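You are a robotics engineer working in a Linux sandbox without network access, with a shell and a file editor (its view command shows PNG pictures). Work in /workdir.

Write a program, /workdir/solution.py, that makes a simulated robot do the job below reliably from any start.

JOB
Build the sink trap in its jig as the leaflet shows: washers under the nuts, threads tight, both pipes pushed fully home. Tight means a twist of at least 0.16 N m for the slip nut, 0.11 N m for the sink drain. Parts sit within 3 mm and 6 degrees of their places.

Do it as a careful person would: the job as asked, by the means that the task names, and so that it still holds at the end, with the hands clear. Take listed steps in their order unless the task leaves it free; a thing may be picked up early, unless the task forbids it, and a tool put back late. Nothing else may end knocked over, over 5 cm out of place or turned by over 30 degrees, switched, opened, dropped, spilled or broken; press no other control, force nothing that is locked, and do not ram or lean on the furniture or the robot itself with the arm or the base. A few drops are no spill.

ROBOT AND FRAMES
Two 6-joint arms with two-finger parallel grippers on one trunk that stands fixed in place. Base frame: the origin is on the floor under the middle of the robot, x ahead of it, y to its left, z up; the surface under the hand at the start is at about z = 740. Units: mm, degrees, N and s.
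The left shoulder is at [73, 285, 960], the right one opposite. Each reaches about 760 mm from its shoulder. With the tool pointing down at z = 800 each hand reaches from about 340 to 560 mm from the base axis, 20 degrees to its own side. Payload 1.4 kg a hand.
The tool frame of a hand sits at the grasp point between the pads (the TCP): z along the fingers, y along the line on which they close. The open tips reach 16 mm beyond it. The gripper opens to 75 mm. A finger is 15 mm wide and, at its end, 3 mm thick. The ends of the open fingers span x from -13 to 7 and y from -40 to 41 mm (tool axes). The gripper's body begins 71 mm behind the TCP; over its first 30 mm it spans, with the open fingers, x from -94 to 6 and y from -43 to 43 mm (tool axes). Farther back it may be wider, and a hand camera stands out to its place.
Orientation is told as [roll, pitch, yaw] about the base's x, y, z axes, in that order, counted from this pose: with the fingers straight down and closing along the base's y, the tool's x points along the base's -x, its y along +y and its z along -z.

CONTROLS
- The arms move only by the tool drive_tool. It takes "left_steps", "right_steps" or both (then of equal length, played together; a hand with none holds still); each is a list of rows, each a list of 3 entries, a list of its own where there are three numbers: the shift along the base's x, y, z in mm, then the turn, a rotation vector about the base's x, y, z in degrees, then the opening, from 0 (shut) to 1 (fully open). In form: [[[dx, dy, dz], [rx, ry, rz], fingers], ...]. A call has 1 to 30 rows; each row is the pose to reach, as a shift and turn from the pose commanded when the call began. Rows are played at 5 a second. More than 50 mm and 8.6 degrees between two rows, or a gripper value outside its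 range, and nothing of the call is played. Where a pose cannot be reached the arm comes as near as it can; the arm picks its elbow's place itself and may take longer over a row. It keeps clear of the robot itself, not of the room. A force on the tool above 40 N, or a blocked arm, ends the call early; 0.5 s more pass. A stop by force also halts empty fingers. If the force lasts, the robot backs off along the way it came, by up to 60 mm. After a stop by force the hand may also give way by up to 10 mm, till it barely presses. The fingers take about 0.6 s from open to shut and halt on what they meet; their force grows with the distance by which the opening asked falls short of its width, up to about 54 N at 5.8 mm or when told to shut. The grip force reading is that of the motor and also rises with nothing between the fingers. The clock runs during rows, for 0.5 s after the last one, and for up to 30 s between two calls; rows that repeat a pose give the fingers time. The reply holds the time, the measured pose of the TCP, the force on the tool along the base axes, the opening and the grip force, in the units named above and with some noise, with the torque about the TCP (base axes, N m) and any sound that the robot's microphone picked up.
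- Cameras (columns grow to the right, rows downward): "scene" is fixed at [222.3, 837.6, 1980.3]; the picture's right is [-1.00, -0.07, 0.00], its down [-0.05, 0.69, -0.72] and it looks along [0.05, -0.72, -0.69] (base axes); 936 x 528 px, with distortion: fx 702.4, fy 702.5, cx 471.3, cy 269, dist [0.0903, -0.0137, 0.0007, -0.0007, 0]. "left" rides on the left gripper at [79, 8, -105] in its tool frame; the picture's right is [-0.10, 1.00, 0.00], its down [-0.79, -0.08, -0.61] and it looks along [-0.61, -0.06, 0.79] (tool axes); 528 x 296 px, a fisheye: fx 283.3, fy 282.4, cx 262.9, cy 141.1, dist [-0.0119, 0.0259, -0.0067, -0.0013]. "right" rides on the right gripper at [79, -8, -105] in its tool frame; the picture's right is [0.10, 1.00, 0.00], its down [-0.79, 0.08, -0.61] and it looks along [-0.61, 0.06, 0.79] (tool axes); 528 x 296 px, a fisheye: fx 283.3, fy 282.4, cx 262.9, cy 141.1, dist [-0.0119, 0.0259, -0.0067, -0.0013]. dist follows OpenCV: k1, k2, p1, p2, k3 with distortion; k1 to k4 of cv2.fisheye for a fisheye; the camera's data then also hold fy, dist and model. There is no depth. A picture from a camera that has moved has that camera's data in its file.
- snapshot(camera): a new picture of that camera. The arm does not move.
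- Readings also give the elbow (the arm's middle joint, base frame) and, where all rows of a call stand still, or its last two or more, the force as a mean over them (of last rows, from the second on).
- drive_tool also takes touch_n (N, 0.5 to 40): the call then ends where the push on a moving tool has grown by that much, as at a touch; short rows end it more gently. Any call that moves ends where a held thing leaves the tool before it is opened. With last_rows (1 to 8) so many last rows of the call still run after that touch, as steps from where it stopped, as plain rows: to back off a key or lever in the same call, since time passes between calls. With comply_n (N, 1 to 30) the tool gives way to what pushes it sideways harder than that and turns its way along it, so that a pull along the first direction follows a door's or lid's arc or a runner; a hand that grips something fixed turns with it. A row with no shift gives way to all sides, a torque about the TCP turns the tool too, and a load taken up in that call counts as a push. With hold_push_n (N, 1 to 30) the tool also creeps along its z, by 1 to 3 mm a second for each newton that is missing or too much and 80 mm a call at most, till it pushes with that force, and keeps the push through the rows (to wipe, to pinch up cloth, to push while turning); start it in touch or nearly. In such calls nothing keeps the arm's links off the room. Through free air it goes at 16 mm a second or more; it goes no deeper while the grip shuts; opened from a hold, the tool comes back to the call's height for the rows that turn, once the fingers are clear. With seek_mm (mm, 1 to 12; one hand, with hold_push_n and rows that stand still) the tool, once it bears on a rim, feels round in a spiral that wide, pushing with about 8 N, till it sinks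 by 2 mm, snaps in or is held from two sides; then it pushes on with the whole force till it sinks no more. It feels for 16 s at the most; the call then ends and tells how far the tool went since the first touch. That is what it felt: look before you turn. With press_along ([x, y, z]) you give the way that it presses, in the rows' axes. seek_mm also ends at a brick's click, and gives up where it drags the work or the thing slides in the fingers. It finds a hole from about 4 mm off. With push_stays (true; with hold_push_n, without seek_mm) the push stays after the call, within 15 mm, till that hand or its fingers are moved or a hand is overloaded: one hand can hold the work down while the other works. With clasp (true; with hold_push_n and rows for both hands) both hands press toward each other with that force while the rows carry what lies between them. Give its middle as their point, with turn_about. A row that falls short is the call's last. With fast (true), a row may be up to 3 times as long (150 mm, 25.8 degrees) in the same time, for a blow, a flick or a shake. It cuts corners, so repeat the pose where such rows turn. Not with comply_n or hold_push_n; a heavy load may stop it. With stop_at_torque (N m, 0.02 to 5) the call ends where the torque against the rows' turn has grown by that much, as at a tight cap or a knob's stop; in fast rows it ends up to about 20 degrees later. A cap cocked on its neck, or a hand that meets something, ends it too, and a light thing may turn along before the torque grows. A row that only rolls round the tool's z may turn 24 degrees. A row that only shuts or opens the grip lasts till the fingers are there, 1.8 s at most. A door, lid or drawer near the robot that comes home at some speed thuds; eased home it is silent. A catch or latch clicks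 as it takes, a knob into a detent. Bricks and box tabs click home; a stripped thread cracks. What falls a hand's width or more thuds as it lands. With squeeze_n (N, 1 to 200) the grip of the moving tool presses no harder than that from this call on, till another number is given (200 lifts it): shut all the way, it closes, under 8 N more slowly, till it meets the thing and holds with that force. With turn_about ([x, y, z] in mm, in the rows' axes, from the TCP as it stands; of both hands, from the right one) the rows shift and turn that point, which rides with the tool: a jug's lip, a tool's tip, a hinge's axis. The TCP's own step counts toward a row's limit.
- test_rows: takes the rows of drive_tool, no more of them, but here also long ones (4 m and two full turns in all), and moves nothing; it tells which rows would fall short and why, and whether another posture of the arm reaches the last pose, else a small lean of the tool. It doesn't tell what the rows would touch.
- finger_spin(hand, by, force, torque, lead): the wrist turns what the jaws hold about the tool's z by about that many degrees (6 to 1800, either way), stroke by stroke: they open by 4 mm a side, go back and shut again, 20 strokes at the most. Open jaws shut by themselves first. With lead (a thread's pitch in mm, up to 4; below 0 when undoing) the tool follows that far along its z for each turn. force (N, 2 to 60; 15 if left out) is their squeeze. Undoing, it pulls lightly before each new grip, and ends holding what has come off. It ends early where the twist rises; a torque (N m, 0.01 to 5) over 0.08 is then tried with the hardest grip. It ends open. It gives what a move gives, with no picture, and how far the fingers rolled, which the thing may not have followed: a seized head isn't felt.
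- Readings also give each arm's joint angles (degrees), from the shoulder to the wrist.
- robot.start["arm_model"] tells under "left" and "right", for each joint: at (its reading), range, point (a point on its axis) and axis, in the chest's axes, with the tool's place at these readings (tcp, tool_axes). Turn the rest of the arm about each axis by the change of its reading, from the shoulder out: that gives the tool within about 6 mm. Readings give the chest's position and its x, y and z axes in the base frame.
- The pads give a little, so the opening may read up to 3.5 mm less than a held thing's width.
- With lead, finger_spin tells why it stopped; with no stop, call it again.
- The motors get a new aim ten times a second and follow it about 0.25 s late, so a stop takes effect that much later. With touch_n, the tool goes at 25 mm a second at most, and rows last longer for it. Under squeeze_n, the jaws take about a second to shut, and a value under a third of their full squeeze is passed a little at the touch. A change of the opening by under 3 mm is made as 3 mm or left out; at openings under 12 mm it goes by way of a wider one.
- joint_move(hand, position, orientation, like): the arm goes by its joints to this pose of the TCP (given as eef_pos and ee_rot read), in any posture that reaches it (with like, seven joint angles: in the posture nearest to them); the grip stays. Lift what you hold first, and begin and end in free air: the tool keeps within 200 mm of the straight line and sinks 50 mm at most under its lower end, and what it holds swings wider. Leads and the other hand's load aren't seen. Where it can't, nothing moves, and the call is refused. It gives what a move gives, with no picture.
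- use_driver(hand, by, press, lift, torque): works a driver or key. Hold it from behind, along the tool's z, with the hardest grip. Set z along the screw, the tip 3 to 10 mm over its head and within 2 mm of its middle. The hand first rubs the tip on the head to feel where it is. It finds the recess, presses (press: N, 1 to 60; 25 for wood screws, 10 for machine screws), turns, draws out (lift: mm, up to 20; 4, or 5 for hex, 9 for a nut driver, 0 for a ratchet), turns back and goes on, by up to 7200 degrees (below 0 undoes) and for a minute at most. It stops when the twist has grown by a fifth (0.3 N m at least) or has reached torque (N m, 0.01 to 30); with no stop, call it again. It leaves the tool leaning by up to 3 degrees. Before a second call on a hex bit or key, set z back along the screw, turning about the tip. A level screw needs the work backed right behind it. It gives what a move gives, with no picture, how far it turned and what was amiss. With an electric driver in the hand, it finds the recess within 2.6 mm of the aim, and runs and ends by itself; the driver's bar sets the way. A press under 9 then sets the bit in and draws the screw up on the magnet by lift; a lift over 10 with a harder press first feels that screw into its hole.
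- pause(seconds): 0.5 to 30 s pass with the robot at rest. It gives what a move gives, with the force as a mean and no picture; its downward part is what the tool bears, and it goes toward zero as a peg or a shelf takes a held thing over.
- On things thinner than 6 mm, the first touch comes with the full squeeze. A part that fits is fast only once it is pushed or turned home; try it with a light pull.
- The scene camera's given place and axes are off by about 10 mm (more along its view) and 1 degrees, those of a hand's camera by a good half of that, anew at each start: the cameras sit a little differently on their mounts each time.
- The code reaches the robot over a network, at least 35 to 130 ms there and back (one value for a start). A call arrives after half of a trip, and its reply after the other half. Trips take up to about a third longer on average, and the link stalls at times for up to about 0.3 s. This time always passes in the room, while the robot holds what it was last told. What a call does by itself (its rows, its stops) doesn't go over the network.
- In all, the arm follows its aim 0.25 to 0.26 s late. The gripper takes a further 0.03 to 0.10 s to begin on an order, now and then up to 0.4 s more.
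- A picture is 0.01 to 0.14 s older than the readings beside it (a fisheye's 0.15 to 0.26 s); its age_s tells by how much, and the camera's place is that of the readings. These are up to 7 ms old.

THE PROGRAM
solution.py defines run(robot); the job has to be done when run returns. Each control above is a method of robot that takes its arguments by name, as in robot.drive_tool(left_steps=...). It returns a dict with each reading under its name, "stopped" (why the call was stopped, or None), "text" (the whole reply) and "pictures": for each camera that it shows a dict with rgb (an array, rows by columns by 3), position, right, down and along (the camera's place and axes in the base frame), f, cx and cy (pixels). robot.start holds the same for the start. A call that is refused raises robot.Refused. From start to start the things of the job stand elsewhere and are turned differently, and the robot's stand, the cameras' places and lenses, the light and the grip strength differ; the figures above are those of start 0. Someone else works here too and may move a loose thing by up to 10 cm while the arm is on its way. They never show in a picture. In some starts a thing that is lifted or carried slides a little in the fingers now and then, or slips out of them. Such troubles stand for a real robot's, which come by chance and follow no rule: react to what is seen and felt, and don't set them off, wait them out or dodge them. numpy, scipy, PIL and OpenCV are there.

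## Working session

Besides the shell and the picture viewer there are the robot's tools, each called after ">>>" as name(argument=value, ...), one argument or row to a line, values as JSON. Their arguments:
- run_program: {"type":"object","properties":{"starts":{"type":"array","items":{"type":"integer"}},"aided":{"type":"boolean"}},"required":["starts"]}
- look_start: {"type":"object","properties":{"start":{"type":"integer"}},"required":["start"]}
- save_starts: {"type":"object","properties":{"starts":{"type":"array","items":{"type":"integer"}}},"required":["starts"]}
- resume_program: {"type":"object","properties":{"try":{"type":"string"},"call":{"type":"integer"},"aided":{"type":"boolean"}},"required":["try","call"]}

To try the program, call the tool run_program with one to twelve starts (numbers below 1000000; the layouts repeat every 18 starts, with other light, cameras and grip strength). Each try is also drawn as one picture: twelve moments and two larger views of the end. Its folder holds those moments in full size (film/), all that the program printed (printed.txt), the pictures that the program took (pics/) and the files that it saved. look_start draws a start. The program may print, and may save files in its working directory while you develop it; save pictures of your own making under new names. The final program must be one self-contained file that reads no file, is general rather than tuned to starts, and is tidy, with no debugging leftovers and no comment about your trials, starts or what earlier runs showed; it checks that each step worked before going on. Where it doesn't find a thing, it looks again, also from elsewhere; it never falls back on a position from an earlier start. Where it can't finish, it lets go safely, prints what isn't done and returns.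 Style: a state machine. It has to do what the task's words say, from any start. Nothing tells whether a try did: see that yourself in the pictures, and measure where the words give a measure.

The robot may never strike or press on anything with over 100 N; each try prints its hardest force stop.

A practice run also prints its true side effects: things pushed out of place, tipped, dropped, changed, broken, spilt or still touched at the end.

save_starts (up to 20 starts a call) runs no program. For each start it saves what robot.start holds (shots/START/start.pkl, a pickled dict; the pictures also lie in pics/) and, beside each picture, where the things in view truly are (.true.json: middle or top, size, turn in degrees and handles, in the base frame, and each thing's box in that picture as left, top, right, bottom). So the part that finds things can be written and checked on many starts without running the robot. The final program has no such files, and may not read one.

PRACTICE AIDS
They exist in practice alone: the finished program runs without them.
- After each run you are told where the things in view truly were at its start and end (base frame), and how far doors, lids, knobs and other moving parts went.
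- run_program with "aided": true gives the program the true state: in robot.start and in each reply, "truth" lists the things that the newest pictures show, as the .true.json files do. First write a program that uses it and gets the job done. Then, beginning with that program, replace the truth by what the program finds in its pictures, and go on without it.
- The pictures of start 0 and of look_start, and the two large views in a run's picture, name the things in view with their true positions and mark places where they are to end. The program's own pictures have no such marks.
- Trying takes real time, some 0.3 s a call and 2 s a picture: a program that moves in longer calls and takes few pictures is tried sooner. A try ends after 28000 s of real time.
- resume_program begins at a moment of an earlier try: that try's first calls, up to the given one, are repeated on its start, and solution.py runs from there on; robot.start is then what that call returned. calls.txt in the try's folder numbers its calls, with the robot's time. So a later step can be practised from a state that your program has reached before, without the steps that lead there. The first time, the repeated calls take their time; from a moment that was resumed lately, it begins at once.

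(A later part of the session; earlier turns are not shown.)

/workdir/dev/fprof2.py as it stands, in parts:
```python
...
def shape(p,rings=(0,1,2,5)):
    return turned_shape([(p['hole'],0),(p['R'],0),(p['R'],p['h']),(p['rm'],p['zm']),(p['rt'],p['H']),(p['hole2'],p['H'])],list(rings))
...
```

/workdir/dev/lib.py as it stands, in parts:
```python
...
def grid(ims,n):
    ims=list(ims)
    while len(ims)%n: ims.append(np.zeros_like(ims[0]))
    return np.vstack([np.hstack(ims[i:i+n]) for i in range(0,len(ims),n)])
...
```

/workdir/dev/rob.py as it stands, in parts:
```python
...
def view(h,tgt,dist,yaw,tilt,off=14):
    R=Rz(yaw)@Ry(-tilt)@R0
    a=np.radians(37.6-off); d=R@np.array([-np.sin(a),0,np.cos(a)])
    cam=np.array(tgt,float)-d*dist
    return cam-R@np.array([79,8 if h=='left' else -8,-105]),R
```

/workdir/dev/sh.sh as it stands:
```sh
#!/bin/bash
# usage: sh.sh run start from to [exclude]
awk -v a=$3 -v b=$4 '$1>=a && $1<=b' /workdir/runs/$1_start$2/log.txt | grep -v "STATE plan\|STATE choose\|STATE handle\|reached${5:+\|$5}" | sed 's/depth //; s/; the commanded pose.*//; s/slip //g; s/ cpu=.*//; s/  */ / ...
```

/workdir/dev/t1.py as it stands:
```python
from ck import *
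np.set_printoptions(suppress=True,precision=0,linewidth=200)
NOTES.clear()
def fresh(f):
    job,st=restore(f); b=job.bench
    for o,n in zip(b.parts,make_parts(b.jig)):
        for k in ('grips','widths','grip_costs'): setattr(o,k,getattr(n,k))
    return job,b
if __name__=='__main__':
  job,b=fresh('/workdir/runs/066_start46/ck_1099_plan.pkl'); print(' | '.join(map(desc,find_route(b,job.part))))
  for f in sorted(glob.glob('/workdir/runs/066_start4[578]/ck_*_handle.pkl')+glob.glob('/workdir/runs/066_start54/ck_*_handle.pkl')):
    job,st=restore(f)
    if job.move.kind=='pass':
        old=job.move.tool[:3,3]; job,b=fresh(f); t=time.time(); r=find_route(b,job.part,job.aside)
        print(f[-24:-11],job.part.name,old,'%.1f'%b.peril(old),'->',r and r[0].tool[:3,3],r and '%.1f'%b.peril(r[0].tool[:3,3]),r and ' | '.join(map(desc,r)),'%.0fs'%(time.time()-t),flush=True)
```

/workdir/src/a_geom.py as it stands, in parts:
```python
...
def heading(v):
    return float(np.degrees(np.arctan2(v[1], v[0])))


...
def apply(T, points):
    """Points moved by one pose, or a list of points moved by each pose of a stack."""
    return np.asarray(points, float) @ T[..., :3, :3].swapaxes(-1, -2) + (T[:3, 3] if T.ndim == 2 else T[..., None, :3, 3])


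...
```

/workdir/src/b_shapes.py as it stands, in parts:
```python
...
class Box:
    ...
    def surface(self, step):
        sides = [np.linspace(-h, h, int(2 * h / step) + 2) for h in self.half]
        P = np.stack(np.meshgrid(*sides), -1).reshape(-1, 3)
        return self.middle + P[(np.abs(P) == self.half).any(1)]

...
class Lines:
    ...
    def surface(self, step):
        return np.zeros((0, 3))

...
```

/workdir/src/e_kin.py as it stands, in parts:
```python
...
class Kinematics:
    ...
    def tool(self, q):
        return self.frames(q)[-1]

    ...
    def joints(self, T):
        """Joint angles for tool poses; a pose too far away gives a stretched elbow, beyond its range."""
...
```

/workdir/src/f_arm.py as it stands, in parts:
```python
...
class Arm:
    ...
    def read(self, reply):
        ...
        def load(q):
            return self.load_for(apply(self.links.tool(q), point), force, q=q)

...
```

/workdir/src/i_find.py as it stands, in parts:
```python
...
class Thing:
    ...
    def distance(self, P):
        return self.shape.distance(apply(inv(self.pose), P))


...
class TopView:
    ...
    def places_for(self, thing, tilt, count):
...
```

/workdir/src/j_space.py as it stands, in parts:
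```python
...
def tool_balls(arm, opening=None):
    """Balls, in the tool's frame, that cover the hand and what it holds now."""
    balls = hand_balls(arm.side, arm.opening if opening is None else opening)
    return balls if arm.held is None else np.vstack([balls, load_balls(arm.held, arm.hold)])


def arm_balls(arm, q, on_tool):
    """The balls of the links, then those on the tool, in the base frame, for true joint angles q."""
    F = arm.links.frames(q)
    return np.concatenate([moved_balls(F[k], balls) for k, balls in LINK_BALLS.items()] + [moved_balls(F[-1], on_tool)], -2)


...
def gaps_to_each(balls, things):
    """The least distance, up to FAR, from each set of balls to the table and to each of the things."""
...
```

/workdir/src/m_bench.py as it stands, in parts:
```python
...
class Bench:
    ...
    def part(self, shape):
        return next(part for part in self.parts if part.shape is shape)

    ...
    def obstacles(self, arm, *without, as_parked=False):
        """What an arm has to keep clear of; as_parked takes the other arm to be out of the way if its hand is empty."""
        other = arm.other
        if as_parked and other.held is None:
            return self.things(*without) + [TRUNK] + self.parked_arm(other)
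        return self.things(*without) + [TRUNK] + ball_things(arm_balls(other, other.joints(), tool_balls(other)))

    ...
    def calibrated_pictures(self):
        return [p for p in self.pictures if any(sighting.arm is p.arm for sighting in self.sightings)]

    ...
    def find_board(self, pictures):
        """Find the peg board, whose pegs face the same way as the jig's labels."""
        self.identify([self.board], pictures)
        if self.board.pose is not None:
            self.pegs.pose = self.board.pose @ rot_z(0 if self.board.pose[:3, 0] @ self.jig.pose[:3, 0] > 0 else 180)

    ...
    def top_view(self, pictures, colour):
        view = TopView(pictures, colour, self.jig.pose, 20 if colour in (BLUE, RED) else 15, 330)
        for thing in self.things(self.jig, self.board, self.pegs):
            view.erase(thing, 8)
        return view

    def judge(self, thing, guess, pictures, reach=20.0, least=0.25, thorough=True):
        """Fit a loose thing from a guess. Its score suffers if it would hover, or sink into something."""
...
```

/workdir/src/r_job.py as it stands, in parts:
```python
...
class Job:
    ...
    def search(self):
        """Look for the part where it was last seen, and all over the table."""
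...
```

View /workdir/dev/v.png

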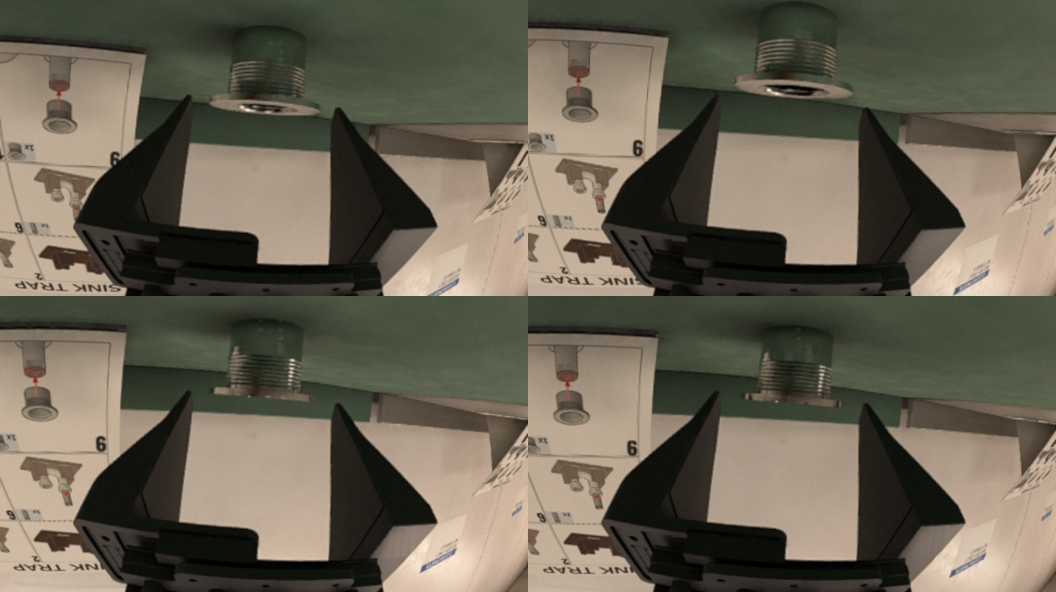

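```bash
cd /workdir/dev; grep STOCK ../runs/067_start64/log.txt | sed 's/ .*drain/ drain/' | cut -c1-80; grep -o "'name': '[a-z ]*drain', 'centre': [^]]*" ../runs/067_start64/printed.txt | head; python - <<'E'
import json,glob
for s in (10,28):
    for f in glob.glob(f'/workdir/shots/{s}/**/*scene*.true.json',recursive=True):
        d=json.load(open(f)); 
        for t in (d if isinstance(d,list) else d['things']):
            if 'drain' in t['name'] or 'nut' in t['name'] or 'chrome tail' in t['name']: print(s,t['name'],t['centre'])
E
cat ../src/e_kin.py | sed -n 1,95p; sed -n 1,19p ../src/j_space.py; sed -n 1,40p ../src/h_calibrate.py
```

```text
204 drain:693,-14,759/0 strai:428,-464,756/0
441 drain:693,-14,759/0 strai:428,-464,756/0
1105 drain:693,-14,759/0 strai:428,-464,756/0
1424 drain:693,-14,759/0 strai:428,-464,756/0
1779 drain:731,4,759/0 strai:428,-464,756/0
1852 drain:731,4,759/0 strai:428,-464,756/0
1924 drain:732,3,759/0 strai:428,-464,756/0
10 drain strainer [396.0, -471.0, 757.0]
10 slip nut [513.0, 128.0, 750.0]
10 slip nut [588.0, 303.0, 750.0]
10 chrome tailpiece [655.0, -520.0, 756.0]
10 sink drain [673.0, -35.0, 759.0]
28 drain strainer [396.0, -471.0, 757.0]
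28 slip nut [513.0, 128.0, 750.0]
28 slip nut [588.0, 303.0, 750.0]
28 chrome tailpiece [655.0, -520.0, 756.0]
28 sink drain [673.0, -35.0, 759.0]


# ---------------------------------------------------------------- arm kinematics

TOOL_DOWN = np.diag([-1.0, 1.0, -1.0, 1.0])
JOINT_LOW = np.array([-148.0, -88.0, 22.0, -88.0, 3.0, -118.0])
JOINT_HIGH = np.array([173.0, 118.0, 175.0, 88.0, 177.0, 118.0])
WRIST_TO_TCP = np.array([44.0, 0.0, 166.3])
UPPER_ARM, FOREARM, WRIST_LINK = 264.0, np.array([-60.0, 0.0, 245.0]), 74.0
STIFFNESS = np.radians([80.0, 80.0, 80.0, 10.0, 10.0, 10.0])  # N m per degree


class Kinematics:
    """One arm's links. side is +1 for the right arm and -1 for its mirror image, the left one."""

    def __init__(self, side):
        self.side = side
        self.base = np.array([60.0, -300.0 * side, 960.0])

    def frames(self, q):
        s, q = self.side, np.moveaxis(np.asarray(q, float), -1, 0)
        F = [shift(self.base) @ rot_z(s * q[0])]
        for link in (shift(20, 0, 0) @ rot_y(q[1]), shift(0, 0, UPPER_ARM) @ rot_y(q[2]), shift(FOREARM) @ rot_y(q[3]),
                     shift(0, 0, WRIST_LINK) @ rot_x(s * (q[4] - 90)), rot_z(s * q[5]), shift(WRIST_TO_TCP)):
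            F.append(F[-1] @ link)
        return F

    def tool(self, q):
        return self.frames(q)[-1]

    def axes(self, F):
        signs = (self.side, 1, 1, 1, self.side, self.side)
        return [sign * f[..., :3, column] for f, sign, column in zip(F, signs, (2, 1, 1, 1, 0, 2))]

    def jacobian(self, q, point):
        """Shift of a point that rides with the tool (mm) and turn of the tool (degrees) for each degree of each joint."""
        F = self.frames(q)
        axes = np.array(self.axes(F))
        return np.hstack([np.radians(np.cross(axes, point - np.array([f[:3, 3] for f in F[:6]]))), axes]).T

    def gravity(self, q):
        """Rough torque of the arm's weight on each joint, N m."""
        F = self.frames(q)
        masses = ((1, 1.3, (0, 0, 132, 1)), (2, 1.0, (-50, 0, 130, 1)), (3, 0.45, (0, 0, 55, 1)), (5, 1.0, (10, 0, 60, 1)))
        middles = [(k, mass, F[k] @ middle) for k, mass, middle in masses]
        torques = []
        for j, axis in enumerate(self.axes(F)):
            moment = sum(mass * (middle - F[j][..., 3]) for k, mass, middle in middles if k >= j)
            torques.append(9.81e-3 * (axis[..., 1] * moment[..., 0] - axis[..., 0] * moment[..., 1]))
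        return np.stack(torques, -1)

    def joints(self, T):
        """Joint angles for tool poses; a pose too far away gives a stretched elbow, beyond its range."""
        s = self.side
        wrist = T[..., :3, 3] - T[..., :3, :3] @ WRIST_TO_TCP - self.base
        azimuth = np.degrees(np.arctan2(wrist[..., 1], wrist[..., 0]))
        M = rot_z(-azimuth) @ T
        sway = np.degrees(np.arcsin(np.clip(-M[..., 1, 2], -1, 1)))
        pitch = (np.degrees(np.arctan2(M[..., 0, 2], M[..., 2, 2])) + 60) % 360 - 60
        roll = np.degrees(np.arctan2(M[..., 1, 0], M[..., 1, 1]))
        r = np.hypot(wrist[..., 0], wrist[..., 1]) - 20 - WRIST_LINK * np.sin(np.radians(pitch))
        z = wrist[..., 2] - WRIST_LINK * np.cos(np.radians(pitch))
        a, b = UPPER_ARM, norm(FOREARM)
        cosine = (r * r + z * z - a * a - b * b) / (2 * a * b)
        bend = np.arccos(np.clip(cosine, -1, 1))
        shoulder = np.degrees(np.arctan2(r, z) - np.arctan2(b * np.sin(bend), a + b * np.cos(bend)))
        elbow = np.degrees(bend + np.arctan2(-FOREARM[0], FOREARM[2])) - 100 * np.maximum(cosine - 1, 0)
        return np.stack([s * azimuth, shoulder, elbow, pitch - shoulder - elbow, 90 + s * sway, s * roll], -1)

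    def nearest(self, T, point, low, high):
        """Joint angles within limits for a pose. If need be the tool turns about a point; None if that does not do."""
        q, weights = self.joints(T), np.repeat([1.0, 0.4], 3)
        if np.all((low <= q) & (q <= high)):
            return q
        for _ in range(5):
            q = np.clip(q, low, high)
            here = self.tool(q) @ shift(point)
            miss = weights * difference(here, T @ shift(point))
            q = q + np.linalg.lstsq(weights[:, None] * self.jacobian(q, here[:3, 3]) * ((low < q) & (q < high)), miss, rcond=1e-3)[0]
        return np.clip(q, low, high) if norm(miss) < 7 else None


def joint_margin(q):
    return np.minimum(q - JOINT_LOW, JOINT_HIGH - q).min(-1)


# How an arm truly stands differs from its readings by joint offsets, by the give of its gears under the
# motors' torque, and by their play.
ARM_ERROR_SPREAD = np.array([2.5] * 6 + [0.02, 0.03, 0.04, 0.3, 0.3, 0.2] + [0.08, 0.02, 0.02, 0.05, 0.06, 0.06])


def arm_bends(errors, gravity, lead):
    give, play = errors[6:12] + [0.06, 0.06, 0.06, 0.5, 0.5, 0.5], errors[12:] + [0.08, 0, 0, 0, 0.02, 0.02]
    torque = gravity - [0, 9, 5, 0, 0, 0] - STIFFNESS * lead
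    return errors[:6] + give * torque - play * np.clip(np.divide(lead, [0.25, 1.2, 0.8, 0.7, 0.7, 0.5]), -1, 1)


# ---------------------------------------------------------------- keeping clear of things

FAR, ROOMY = 40.0, 22.0
LEVERS = np.radians([650.0, 600.0, 450.0, 260.0, 200.0, 110.0])  # mm that the hand moves for a degree of each joint
LINK_BALLS = {1: [(0, 0, 80, 42), (0, 0, 140, 40), (0, 0, 200, 40), (0, 0, 264, 46)],
              2: [(-45, 0, 55, 40), (-60, 0, 105, 36), (-60, 0, 150, 36), (-60, 0, 195, 36), (-60, 0, 245, 46)],
              3: [(0, 0, 37, 40), (0, 0, 74, 46)]}
TRUNK = Thing('trunk', Shape([Box((-90, -440, 805), (168, 440, 905)), Box((-110, -65, 890), (20, 65, 1600))], (0, 0, 900), 700, 5.0),
              pose=IDENTITY)


def moved_balls(T, balls):
    balls = np.asarray(balls, float)
    P = apply(T, balls[:, :3])
    return np.concatenate([P, np.broadcast_to(balls[:, 3:], P.shape[:-1] + (1,))], -1)




# ---------------------------------------------------------------- colours and calibration

HUES = np.array([(-0.24, -0.13), (0.0, 0.0), (0.24, -0.42), (0.33, -0.24), (-0.3, 0.28), (0.7, -0.1)], np.float32)


def colours(picture):
    """Each pixel's colour class, with the grey gripper as the white balance."""
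    light = np.log(cv2.GaussianBlur(picture.rgb.astype(np.float32), (0, 0), 0.8) + 4)
    hue = np.dstack([light[..., 0] - light[..., 1], light[..., 2] - light[..., 1]])
    hue -= np.median(hue[picture.whole & ~picture.free], 0)
    kind = np.argmin(np.sum((hue[:, :, None] - HUES) ** 2, -1), -1).astype(np.uint8)
    table = light[..., 1][(kind == TABLE) & picture.free]
    light = light[..., 1] - np.median(table if len(table) > 500 else light[..., 1])
    timber = (kind == WOOD) | (kind == BROWN)
    kind[timber] = np.where(light[timber] - 0.8 * (hue[..., 1][timber] + 0.33) > -0.15, WOOD, BROWN)
    kind[~picture.free] = UNKNOWN
    return kind


def seat_camera(arm, pictures):
    """Find how the camera sits on the hand from the edges of the open fingers, in the mean of several pictures."""
    mean = copy.copy(pictures[0])
    mean.rgb, mean.free = np.mean([p.rgb for p in pictures], 0), mean.whole
    nominal, fingers, found = nominal_seat(arm.side), finger_shape(arm.side, mean.opening), []
    spread = np.array([4, 4, 7, 0.35, 0.35, 0.35])
    for depth in (-14, -7, 0, 7, 14):
        start = inv(nominal @ shift(0, 0, depth))
        outline = Outline(mean, fingers, start)
        x = np.append(apply(inv(nominal), (0, 0, -10)) - apply(slid(outline, start, 32)[0], (0, 0, -10)), np.zeros(3))
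        for stages in ((8, 5, 3), (2, 2)):
            outline = Outline(mean, fingers, inv(nominal @ nudge(x)))
            x, _ = fit(lambda x: [inv(nominal @ nudge(x))], [outline], spread, stages, x)
        found.append((outline.support(inv(nominal @ nudge(x))), nominal @ nudge(x)))
    support, arm.seat = max(found, key=lambda pair: pair[0])
    return support


class Sighting:
```

```bash
cd /workdir/dev; python - <<'E'
import glob,re,numpy as np
rows=[]
for f in glob.glob('/workdir/runs/06[4-7]_start*/log.txt'):
    L=open(f).read().split('\n'); part=''
    for i,l in enumerate(L):
        if ' STATE handle ' in l: part=l.split('STATE handle ')[1].split(' t=')[0]
        if ' reached ' in l:
            w=l.split(); left=float(w[2]); d=l[l.index('['):]
            nxt=[]
            for m in L[i+1:i+12]:
                if 'STATE' in m: break
                nxt.append(m)
            tr=[m.split('TROUBLE')[1] for m in nxt if 'TROUBLE' in m]
            rows.append((left,part,d,tr[0] if tr else '',f[14:25],w[0]))
rows.sort(key=lambda r:-r[0]); print(len(rows),np.percentile([r[0] for r in rows],[50,90,97]))
for r in rows[:14]: print(*r)
print('troubles with small miss'); 
for r in rows[14:]:
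    if r[3]: print(*r)
E
```

```text
535 [0.87   1.37   2.1182]
10.59 sink drain [ 6.7  2.9 16.3  0.5 -0.3  0.2]  the fingers did not close on the sink drain 067_start64 1677
10.5 tailpiece [-20.7 -11.7  -3.5  -3.6   6.5  -0.4]  066_start50 621
9.67 strainer [ 0.6 -4.7  6.8 -2.5  0.4 -0.8]  065_start38 1204
8.85 wall arm [-11.4  -2.7 -12.1  -0.8   0.2  -0.6]  the fingers did not close on the wall arm 067_start72 152
7.73 tailpiece [-11.7  -8.4  -7.7  -2.6   3.    0.1]  066_start46 680
7.0 wall flange [ 2.5 12.  -8.1  0.5 -1.8  0.5]  the fingers did not close on the wall flange 067_start67 1436
6.88 sink drain [ -0.3  -0.3 -10.7  -1.3   1.3  -0.2]  the fingers did not close on the sink drain 067_start64 1647
5.48 wall flange [-1.6  3.3 -8.4 -0.7 -1.4  0.1]  the fingers did not close on the wall flange 067_start67 1322
4.86 wall flange [-2.2 -1.8 -7.6  0.9 -0.2  0.5]  the fingers did not close on the wall flange 065_start44 1004
3.08 sink drain [ 2.2 -2.2  4.5  0.9  1.5  0.2]  066_start45 158
2.75 strainer [-0.4 -0.7 -2.1 -0.5 -0.1 -0.4]  066_start50 1314
2.74 tailpiece [-0.6 -0.5 -3.9  1.1  1.7  0.3]  067_start64 231
2.4 tailpiece [ 0.5  1.7 -3.5  0.1  1.   0.3]  066_start46 154
2.37 strainer [ 1.2  0.5  1.7 -1.8 -0.   0.1]  067_start61 155
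troubles with small miss
1.86 wall flange [ 2.5 -1.9 -2.2 -0.3 -0.  -0.2]  the fingers did not close on the wall flange 065_start42 888
1.75 slip nut [ 4.  -0.9 -1.   0.2  0.8  0. ]  the fingers did not close on the slip nut 065_start29 569
0.94 slip nut [ 1.  -1.5 -0.3 -0.7  0.7 -0.4]  the hand was stopped while lifting the slip nut 065_start28 478
0.92 wall arm [1.  1.2 0.1 1.2 0.2 0.6]  the hand was stopped while lifting the wall arm 067_start67 791
0.87 trap bend [ 1.  -1.1  0.1  0.9  1.  -0.1]  the hand was stopped while lifting the trap bend 066_start54 146
0.55 wall flange [ 0.7  0.7 -0.6 -0.2 -0.3 -0.1]  the fingers did not close on the wall flange 065_start35 859
0.38 trap bend [ 0.6  0.6  0.2  0.1  0.2 -0.3]  the hand was stopped while lifting the trap bend 067_start60 131
```

```bash
cd /workdir/dev; W=150 bash sh.sh 067 72 128 175 "zzz" | sed 's/#gauge//' | head -24; echo; W=150 bash sh.sh 067 67 1205 1437 "still there\|STOCK" | sed 's/#gauge//' | head -40; grep STOCK ../runs/067_start67/log.txt | sed 's/ .*flang/ flang/' | cut -c1-40
```

```text
130  r arm 0.58/176 drift [ 0.1 -0. 0.1 0.4 -0. 0. ] arm [ 2.2 -8.2 -0.2 -0.3 -0.5 2.1]
135  r arm 0.58/155 drift [ 0.2 -0.2 -0.2 -0.3 -0.1 -0. ] arm [-7.8 -1.5 -0.3 0. -0.6 3.5]
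144  r arm 0.64/151 drift [ 0.1 -0.1 -0.1 -0.1 -0.1 -0.1] arm [-3.2 -0.7 -0.1 0.2 -0.5 0.5]
153 closed 0.0 32.0 41.5
153 TROUBLE the fingers did not close on the wall arm
153 STATE recover wall arm t=380
155 PLAN wall arm None
155 STATE make_room wall arm t=383
155 STATE leave_be wall arm t=383
155 PLAN trap bend pick l z116 t42 j3=49 o22 | pass>r z97 | place r z97 t30 j3=136 o22
161 spotted trap bend 0.71 [-0.8 0.3 -3.3 -0. 0.9 0.6]
163  l bend 0.67/338 drift [ 0. 0. 0. 0.1 -0.1 0. ] bend [ 0.7 -1. -0. 0.3 -0.3 -0.1]
165  l bend 0.73/327 drift [-0. 0. 0. 0. 0. -0.] bend [ 0. -1.2 0. -0.1 0.1 -0.1]
169  l bend 0.71/318 drift [-0. -0.2 -0.1 -0.2 0. -0. ] bend [-0.2 -0.3 -0.2 -0.1 0.2 0. ]
171 closed 42.2 43 53.5
173  l bend 0.72/285 drift [0. 0. 0. 0. 0. 0.] bend [ 0.4 -0.1 -0.2 -0. -0.1 0. ]
173 PLAN trap bend pass>r z97 | place r z97 t30 j3=136 o22

1213 REACH right hand out of reach, approached as far as the arm can row 15 (row 15: the arm would meet the robot's body; short by 5.0 mm and 4.0 degr
1213 TROUBLE the right arm was stopped on its way
1213 STATE recover wall flange t=2284
1214 STATE search wall flange t=2285
1292 PLAN wall flange pick r z14 t30 j3=59 o8 | put r z14 t30 j3=101 o17 | pick l z14 t22 j3=138 o17 | pass>r z3 | place r z3 t71 j3=98 o17
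1293 path right 3 22.0 0.1
1298 spotted wall flange 0.8 [-3.4 1.3 -3.7 -0.4 0.7 -3.2]
1300  r flange 0.85/195 drift [ 0. 0.1 0. 0. 0.1 -0. ] flange [-0.2 -0.3 0.1 0.5 -0.1 -0. ]
1305  r flange 0.88/206 drift [ 0. -0. -0. 0. -0. 0.] flange [-0. -0.4 -0.1 -0.2 -0.1 -0. ]
1314  r flange 0.85/202 drift [-0. 0. 0. -0. 0. -0.] flange [-0.4 0.5 0. -0. -0. 0. ]
1323 closed 0.0 58 39.8
1323 TROUBLE the fingers did not close on the wall flange
1323 STATE recover wall flange t=2516
1325 PLAN wall flange None
1325 STATE make_room wall flange t=2519
1325 TROUBLE the wall flange is not where it should be
1325 STATE recover wall flange t=2519
1327 STATE search wall flange t=2525
1401 PLAN wall flange pick r z14 t37 j3=55 o8 | pass>l z3 | pass>r z3 | place r z3 t42 j3=113 o17
1402 path right 2 22.0 0.1
1406 spotted wall flange 0.88 [-3.3 -1. -2.3 -0.6 0.4 -0.1]
1409  r flange 0.90/167 drift [ 0. -0.1 -0. -0. -0. -0. ] flange [-0.3 -0.2 -0.1 -0.1 0. -0. ]
1419  r flange 0.92/166 drift [-0. 0. 0. -0. 0. 0.] flange [-0.4 0.5 0. 0. 0. -0. ]
1428  r flange 0.91/167 drift [-0. 0. -0. -0. 0. -0.] flange [-0. 0.4 0. -0. 0.1 -0. ]
1437 closed 0.0 58 39.5
1437 TROUBLE the fingers did not close on the wall flange
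1437 STATE recover wall flange t=2759
127 flang:519,356,748/0 gaske:451,-449,7
882 flang:519,356,748/0 gaske:451,-449,7
1091 flang:548,281,748/0 gaske:451,-449,
1292 flang:602,-245,748/0 gaske:451,-449
1401 flang:608,-242,748/0 gaske:451,-449
```

```bash
cd /workdir/dev; grep "PLAN\|STOCK\|IN THE\|spotted" ../runs/067_start72/log.txt | head -4 | cut -c1-330;  cat > t67.py <<'E'
from t1 import *
np.set_printoptions(precision=1)
ims=[]
for d,n,ck in (('067_start72',135,'153'),('067_start72',144,'153'),('067_start67',1314,'1323'),('067_start67',1428,'1437')):
    d='/workdir/runs/%s/'%d
    pic,poses=pickle.load(open(d+'g/%d.pkl'%n,'rb')); ims.append(np.ascontiguousarray(pic.rgb[...,::-1]).astype(np.uint8))
    job,b=fresh(d+'ck_%s_recover.pkl'%ck); a=job.move.arm; th=b.obstacles(a)
    each=gaps_to_each(arm_balls(a,a.joints(),tool_balls(a,job.move.opening)),th)
    print(n,pic.q,'end',a.q,'lead',a.command-a.q,'tool',a.tool()[:3,3],'F',a.force,a.torque,[(n,round(float(g))) for n,g in zip(['table']+[t.name for t in th],each) if g<30], a.more_tap)
cv2.imwrite('/workdir/dev/v.png',grid(ims,2))
E
python t67.py
```

```text
120 STOCK board:148,-633,747/0 bend:399,-303,760/87 washe:186,-560,766/0 washe:130,-602,766/0 nut:616,-362,750/0 nut:356,-132,750/0 tailp:308,-609,755/89 arm:404,-771,755/89 flang:638,-217,748/0 gaske:62,-659,758/0 drain:501,-62,759/0 strai:114,-491,756/0
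120 IN THE WAY ['wall arm']
120 PLAN wall arm pick r z75 t33 j3=88 o8 | put r z75 t33 j3=114 o8
125   spotted wall arm 0.42 [10.2  6.4 -1.6 -1.5 -0.1 -2. ]
135 [ -47.8   55.7   83.7    3.4   98.4 -105.1] end [ -50.3   55.7   83.7    3.5   92.6 -109.9] lead [-0.7  0.9 -0.2  0.   0.2 -0.1] tool [ 366.1 -800.1  771.2] F [0.1 0.6 1.2] [0. 0. 0.] [('table', 6), ('leaflet', -8), ('wall arm', -3)] [[1.5 0.  0.  0.  0.8 0.1]
 [0.  1.5 0.  0.4 0.8 0. ]]
144 [ -50.    55.7   84.2    2.7   93.2 -110.1] end [ -50.3   55.7   83.7    3.5   92.6 -109.9] lead [-0.7  0.9 -0.2  0.   0.2 -0.1] tool [ 366.1 -800.1  771.2] F [0.1 0.6 1.2] [0. 0. 0.] [('table', 6), ('leaflet', -8), ('wall arm', -3)] [[1.5 0.  0.  0.  0.8 0.1]
 [0.  1.5 0.  0.4 0.8 0. ]]
1314 [  1.8  62.7  58.5  41.6  65.1 -51.5] end [  1.6  63.9  55.   43.8  63.8 -51.6] lead [ 0.4  1.1  0.2 -0.2  0.8 -0.3] tool [ 603.9 -248.7  771.2] F [ 0.5 -0.9  1.1] [0. 0. 0.] [('table', 14), ('jig', 7), ('wall arm', 20), ('wall flange', 5)] [[-0.2  0.1 -0.1  1.5  1.2  0.8]
 [ 1.5  1.5  0.   0.4  0.4 -0.4]]
1428 [ -1.4  66.7  52.   48.4  55.5 -63.5] end [ -0.7  66.5  52.5  46.6  55.5 -63.3] lead [ 0.1  0.6  0.3 -0.6 -0.3  0.1] tool [ 605.8 -250.5  765.5] F [-0.8 -0.6  1.7] [-0.  0.  0.] [('table', 9), ('jig', 4), ('peg board', 28), ('wall arm', 17), ('wall flange', 3)] [[-0.2  0.1 -0.1  1.5  1.5  0.1]
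 [ 1.5  1.5  0.   0.4  0.4 -0.1]]
```

View /workdir/dev/v.png

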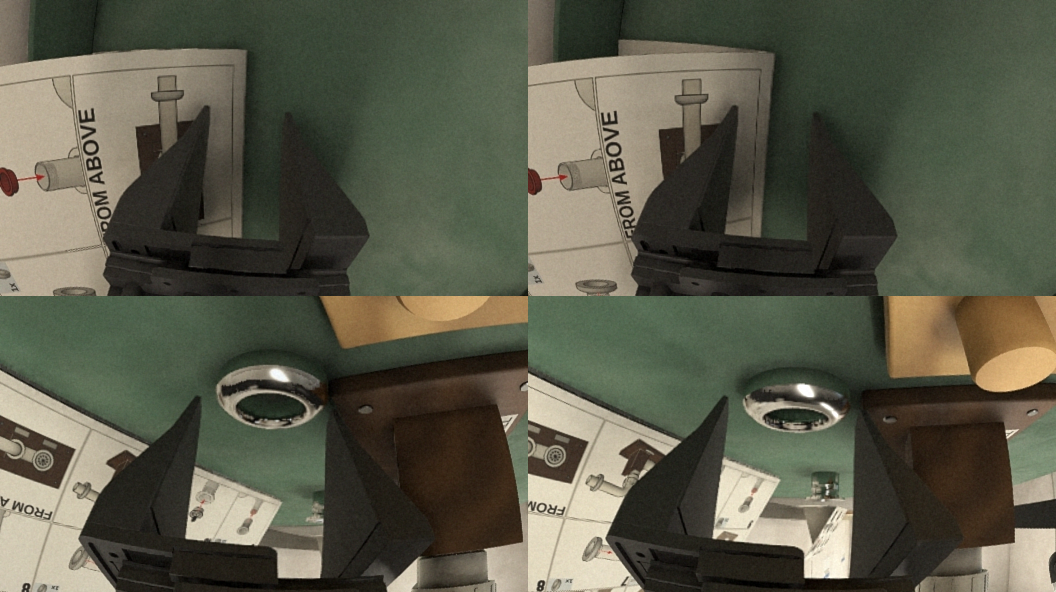

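```bash
cd /workdir/dev; python - <<'E'
import glob,re,numpy as np
A=[];B=[]
for f in sorted(glob.glob('/workdir/runs/06[3-7]_start*/log.txt')):
    L=open(f).read().split('\n')
    for i,l in enumerate(L):
        m=re.search(r'PLAN (.*?) pick . z(\d+) t(\d+) j3=(\d+)',l)
        sp=re.search(r'spotted (.*?) (0\.\d+|-0\.\d+) ',l)
        if (m and int(m[4])<50) or (sp and float(sp[2])<=0.47):
            nxt=[]
            for k in L[i+1:i+40]:
                if 'STATE plan' in k or 'STATE recover' in k: break
                nxt.append(k)
            tr=[k.split('TROUBLE')[1][:40] for k in nxt if 'TROUBLE' in k]; r=[k.split()[2] for k in nxt if 'reached' in k]
            if m: A.append((int(m[4]),m[1].split()[-1],'t'+m[3],r,tr))
            else: B.append((sp[1],sp[2],r,tr,f[14:25]))
print('; '.join('%d %s %s %s %s'%(a[0],a[1],a[2],''.join(a[3]),''.join(a[4])) for a in sorted(A)))
for b in sorted(B): print(*b)
E
grep STOCK ../runs/067_start72/log.txt | sed 's/ .*arm:/ arm:/' | cut -c1-40; grep -n "def locate" -A42 ../src/i_find.py; grep -n "def find_leaflet" -A28 ../src/i_find.py
```

```text
24 nut t54   the left arm cannot reach that far; 27 drain t57   the left arm cannot reach that far; 27 drain t57   the sink drain is not where it should b; 29 drain t60 3.08 ; 29 nut t44 0.36 ; 29 nut t54 1.75  the fingers did not close on the slip n; 30 drain t60   the left arm cannot reach that far; 30 nut t44 1.25 ; 30 strainer t52 0.75 ; 30 strainer t52 9.67 ; 32 drain t52   the right arm cannot reach that far; 32 drain t58 0.54 ; 32 drain t60 0.77  the fingers did not close on the sink d; 32 nut t54   the left arm cannot reach that far; 33 drain t52   the right arm cannot reach that far; 34 nut t44 0.55 ; 35 drain t52   the right arm cannot reach that far; 35 drain t55   the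 right arm cannot reach that far; 35 drain t55   the right arm was stopped on its way; 36 drain t52 6.88  the fingers did not close on the sink d; 38 nut t37 0.9 ; 38 nut t44 0.94 ; 38 tailpiece t42 1.8 ; 39 flange t45 0.85 ; 41 tailpiece t14 0.85 ; 42 nut t37 0.54 ; 43 nut t44 0.75 ; 44 drain t57 1.23 ; 44 strainer t37 2.75 ; 45 nut t44 0.75 ; 46 tailpiece t36 2.4 ; 47 flange t43 1.86  the fingers did not close on the wall f; 48 bend t41 0.87  the hand was stopped while lifting the ; 48 bend t44 0.68 ; 48 tailpiece t15 0.29 ; 49 bend t41 0.5 ; 49 bend t42 0.85 ; 49 nut t44 0.93 
sink drain -0.01 [] [' the sink drain is not where it should b'] 066_start46
sink drain 0.0 [] [' the sink drain is not where it should b'] 066_start45
slip nut 0.0 [] [' the slip nut is not where it should be'] 066_start55
slip nut 0.0 [] [' the slip nut is not where it should be'] 067_start58
slip nut 0.0 [] [' the slip nut is not where it should be'] 067_start59
strainer 0.0 [] [' the strainer is not where it should be'] 063_start27
strainer 0.08 [] [' the strainer is not where it should be'] 067_start57
tailpiece 0.23 [] [' the tailpiece is not where it should be'] 067_start61
tailpiece 0.24 [] [' the tailpiece is not where it should be'] 066_start47
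tailpiece 0.26 [] [' the tailpiece is not where it should be'] 066_start47
tailpiece 0.44 [] [' the tailpiece is not where it should be'] 066_start47
tailpiece 0.46 ['0.54'] [] 063_start33
wall arm 0.0 [] [' the wall arm is not where it should be'] 065_start39
wall arm 0.0 [] [' the wall arm is not where it should be'] 066_start52
wall arm 0.39 [] [' the wall arm is not where it should be'] 066_start47
wall arm 0.42 ['8.85'] [' the fingers did not close on the wall a'] 067_start72
wall flange 0.37 [] [' the wall flange is not where it should '] 065_start44
120 arm:404,-771,755/89 flang:638,-217,7
762 arm:-63,-765,755/90 flang:638,-217,7
155:def locate(thing, guess, pictures, others, reach=20.0, least=0.0, chance=None):
156-    """Fit a thing, starting from a guess of its pose, in the pictures that show it best. Returns a score and its pose.
157-
158-    With a source of chance, a poor fit is followed by wider searches.
159-    """
160-    shape, middle = thing.shape, apply(guess, thing.shape.middle)
161-    others = [other for other in others if norm(other.middle - middle) < other.shape.radius + shape.radius + 90]
162-    skin = apply(guess, shape.surface(8.0))
163-    worth = {p: np.mean(p.shows(p.pixels(skin))) ** 2 * 300 / max(norm(p.pose[:3, 3] - middle), 150) for p in pictures}
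164-    views = []
165-    for p in sorted(pictures, key=worth.get, reverse=True)[:5]:
166-        if worth[p] > 0.1 * max(worth.values()) > 0:
167-            match, judged, T = silhouette_match(p, thing, inv(p.pose) @ guess, in_camera(p, others), reach)
168-            views.append((judged * worth[p] + 1e-6, match, p, p.pose @ T))
169-    views = sorted(views, key=lambda view: -view[0])[:3]
170-    if not views:
171-        return 0.0, guess
172-    weights, matches, pictures, poses = zip(*[view for view in views if view[0] > 0.2 * views[0][0]])
173-    match = np.average(matches, weights=weights)
174-    if match < least:
175-        return 0.0, guess
176-
177-    rays = [unit(apply(T, shape.middle) - p.pose[:3, 3]) for p, T in zip(pictures, poses)]
178-    across = [np.eye(3) - np.outer(ray, ray) for ray in rays]
179-    prior = np.diag([0.01, 0.01, 0.15])
180-    centre = np.linalg.solve(prior + sum(across), prior @ middle + sum(A @ p.pose[:3, 3] for A, p in zip(across, pictures)))
181-    start = shift(centre - middle) @ guess
182-    slips = [turn_vector(swing(centre - p.pose[:3, 3], ray))@p.pose[:3, :3] for p, ray in zip(pictures, rays)]
183-
184-    def pose_of(x):
185-        return about(centre, nudge(x)) @ start
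186-
187-    def poses_of(x):
188-        return [turn(slip) @ inv(p.pose) @ pose_of(x) for p, slip in zip(pictures, x[6:].reshape(-1, 3))]
189-
190-    def outlines_at(x):
191-        return [Outline(p, shape, T, in_camera(p, others)) for p, T in zip(pictures, poses_of(x))]
192-
193-    def attempt(x, first_stages):
194-        for stages in (first_stages, (3, 2)):
195-            outlines = outlines_at(x)
196-            x, _ = fit(poses_of, outlines, spread, stages, x)
197-        return np.average([outline.support(T) for outline, T in zip(outlines, poses_of(x))], weights=weights), x
110:def find_leaflet(pictures, jig):
111-    """The pose of the leaflet's lower edge."""
112-    view = TopView(pictures, NEUTRAL, jig, 0, 380)
113-    grid = view.CELL * plane_grid(np.arange(-85, 86), np.arange(-55, 56), 0)
114-
115-    def weights_at(yaw):
116-        x, y, _ = np.moveaxis(apply(rot_z(-yaw), grid), -1, 0)
117-        inside = (np.abs(x) < 220) & (y > 0) & (y < 40)
118-        outside = (np.abs(x) < 240) & (np.abs(y) < 30) & ~inside
119-        return (inside / inside.sum() - outside / outside.sum()).astype(np.float32)
120-
121-    score, pose = view.best_places(weights_at, np.arange(-30, 31, 2), 1, 0)[0]
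122-    return pose if score > 0.5 else None
123-
124-
125-def in_camera(picture, things):
126-    return [(thing.shape, inv(picture.pose) @ thing.pose) for thing in things]
127-
128-
129-def silhouette_match(picture, thing, T, others, reach):
130-    """Slide a thing's silhouette, at pose T in the camera's frame, by up to `reach` mm onto its colour.
131-
132-    Returns the match (up to 1), the share of the silhouette that could be judged, and the pose.
133-    """
134-    cell = np.clip(thing.shape.radius / 35, 1.0, 2.5)
135-    middle = apply(T, thing.shape.middle)
136-    facing, depth = swing(UP, middle), norm(middle)
137-    half, play = int(1.15 * thing.shape.radius / cell) + 4, int(reach / cell)
138-    P = apply(inv(facing) @ T, thing.shape.surface(1.5))
```

```bash
cd /workdir/dev; ls ../runs/067_start72/ck_*take_stock*; cat > t72.py <<'E'
from t1 import *
np.set_printoptions(precision=1)
job,b=fresh(glob.glob('/workdir/runs/067_start72/ck_*take_stock*')[0])
pics=b.calibrated_pictures(); print(len(pics),'leaflet',b.leaflet.pose[:3,3],heading(b.leaflet.pose[:3,0]),'jig',b.jig.pose[:3,3],heading(b.jig.pose[:3,0]))
b.find_board(pics); p=b.part(WALL_ARM); view=b.top_view(pics,p.colour)
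for tilt in p.tilts:
    for guess in view.places_for(p,tilt,4):
        s,pose=b.judge(p,guess,pics,thorough=False)
        sk=apply(pose,p.shape.surface(8.)); print(tilt,apply(pose,p.shape.middle),'%.2f'%s,'leaflet dist min %.0f med %.0f'%(b.leaflet.distance(sk).min(),np.median(b.leaflet.distance(sk))),apply(inv(b.leaflet.pose),apply(pose,p.shape.middle)))
cv2.imwrite('v.png',cv2.resize(np.clip(128+120*view.map,0,255).astype(np.uint8),None,fx=1.5,fy=1.5))
E
python t72.py; sed -n 52,109p ../src/i_find.py
```

```text
../runs/067_start72/ck_72_take_stock.pkl
29 leaflet [ 491.4 -615.7  740. ] -124.93936834136655 jig [ 319.2 -469.6  740.3] -139.3275649305616
-90 [ -59.7 -705.1  758. ] 0.44 leaflet dist min 395 med 456 [ 388.9 -400.6   18. ]
-90 [ 404.5 -771.7  760.2] 0.49 leaflet dist min -3 med 18 [177.6  18.1  20.2]
-90 [ 426.2 -310.   753.8] 0.28 leaflet dist min 144 med 228 [-213.2 -228.5   13.8]
-90 [ -65.6 -776.6  756. ] 0.00 leaflet dist min 339 med 435 [ 450.9 -364.5   16. ]
90 [ -63.1 -769.9  757.5] 0.14 leaflet dist min 381 med 452 [ 444.  -366.3   17.5]
90 [ 407.  -830.2  762.8] 0.47 leaflet dist min -1 med 25 [224.1  53.7  22.8]
90 [ -93.9 -812.8  756. ] 0.00 leaflet dist min 387 med 437 [ 496.8 -366.9   16. ]
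90 [ 397.7 -280.   760.4] 0.35 leaflet dist min 188 med 241 [-221.6 -269.1   20.4]


def seen_from_above(P):
    """Which of a surface's points are uppermost."""
    cells = np.round((P[:, :2] - P[:, :2].min(0)) / 2.5).astype(int)
    top = np.full(cells.max(0) + 1, -np.inf)
    np.maximum.at(top, tuple(cells.T), P[:, 2])
    return P[:, 2] > top[tuple(cells.T)] - 2


def shine(picture, shape, T):
    """How much lighter than the table the lighter parts of a thing are; this tells white plastic from chrome."""
    P = shape.surface(3.0)
    uv = picture.project(apply(T, P[~shape.hides(P, inv(T)[:3, 3])]))
    uv, green = uv[picture.shows(uv)], picture.rgb[..., 1] + np.float32(4)
    if len(uv) < 10 or not np.any(picture.kind == TABLE):
        return 0.55
    return float(np.log(np.percentile(sample(green, uv[None]), 80) / np.median(green[picture.kind == TABLE])))


class TopView:
    """Where the pictures show a colour, seen from above on one level."""
    CELL = 3.0

    def __init__(self, pictures, colour, jig, height, depth):
        self.turn = rot_z(heading(jig[:3, 0]))
        self.points = apply(jig, plane_grid(np.arange(-TABLE_END, TABLE_END, self.CELL), np.arange(-TABLE_FRONT, depth, self.CELL), height))
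        votes, weights = 0.0, 1e-3
        for picture in pictures:
            uv, ray = picture.pixels(self.points), self.points - picture.pose[:3, 3]
            trust = np.array([1, 1, 1, 0.1, 1, 1, 0], np.float32)[picture.kind]
            weight = sample(trust, uv) * (1e5 * ray[..., 2] / np.linalg.norm(ray, axis=-1) ** 3) ** 2
            votes, weights = votes + weight * sample(evidence(picture, colour), uv), weights + weight
        self.map = (votes / weights).astype(np.float32)

    def erase(self, thing, margin):
        near = np.linalg.norm(self.points - thing.middle, axis=-1) < thing.shape.radius + margin
        self.map[near] = np.where(thing.distance(self.points[near]) < margin, -1, self.map[near])

    def best_places(self, weights_at, yaws, count, apart):
        """The best (score, pose) pairs for a pattern whose weights are given for each yaw."""
        scores = np.array([cv2.filter2D(self.map, -1, weights_at(yaw), borderType=cv2.BORDER_REPLICATE) for yaw in yaws])
        best, places = scores.max(0), []
        for _ in range(count):
            i = np.unravel_index(np.argmax(best), best.shape)
            places.append((best[i] / 2, shift(*self.points[i][:2], TABLE_Z) @ self.turn @ rot_z(yaws[np.argmax(scores[:, i[0], i[1]])])))
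            best[np.linalg.norm(self.points - self.points[i], axis=-1) < apart] = -2
        return places

    def places_for(self, thing, tilt, count):
        rest = thing.resting(tilt)
        P, half = apply(rest, thing.shape.surface(1.5)), int(thing.shape.radius / self.CELL) + 4
        lopsided = not thing.is_round or tilt % 180
        yaws = np.arange(0, 360, 6 if thing.shape.radius > 40 else 30) if lopsided else [0]
        places = self.best_places(lambda yaw: stencil(apply(rot_z(yaw), P)[:, :2], self.CELL, half), yaws, count, 30)
        return [T @ rest for score, T in places if score > 0.12]
```

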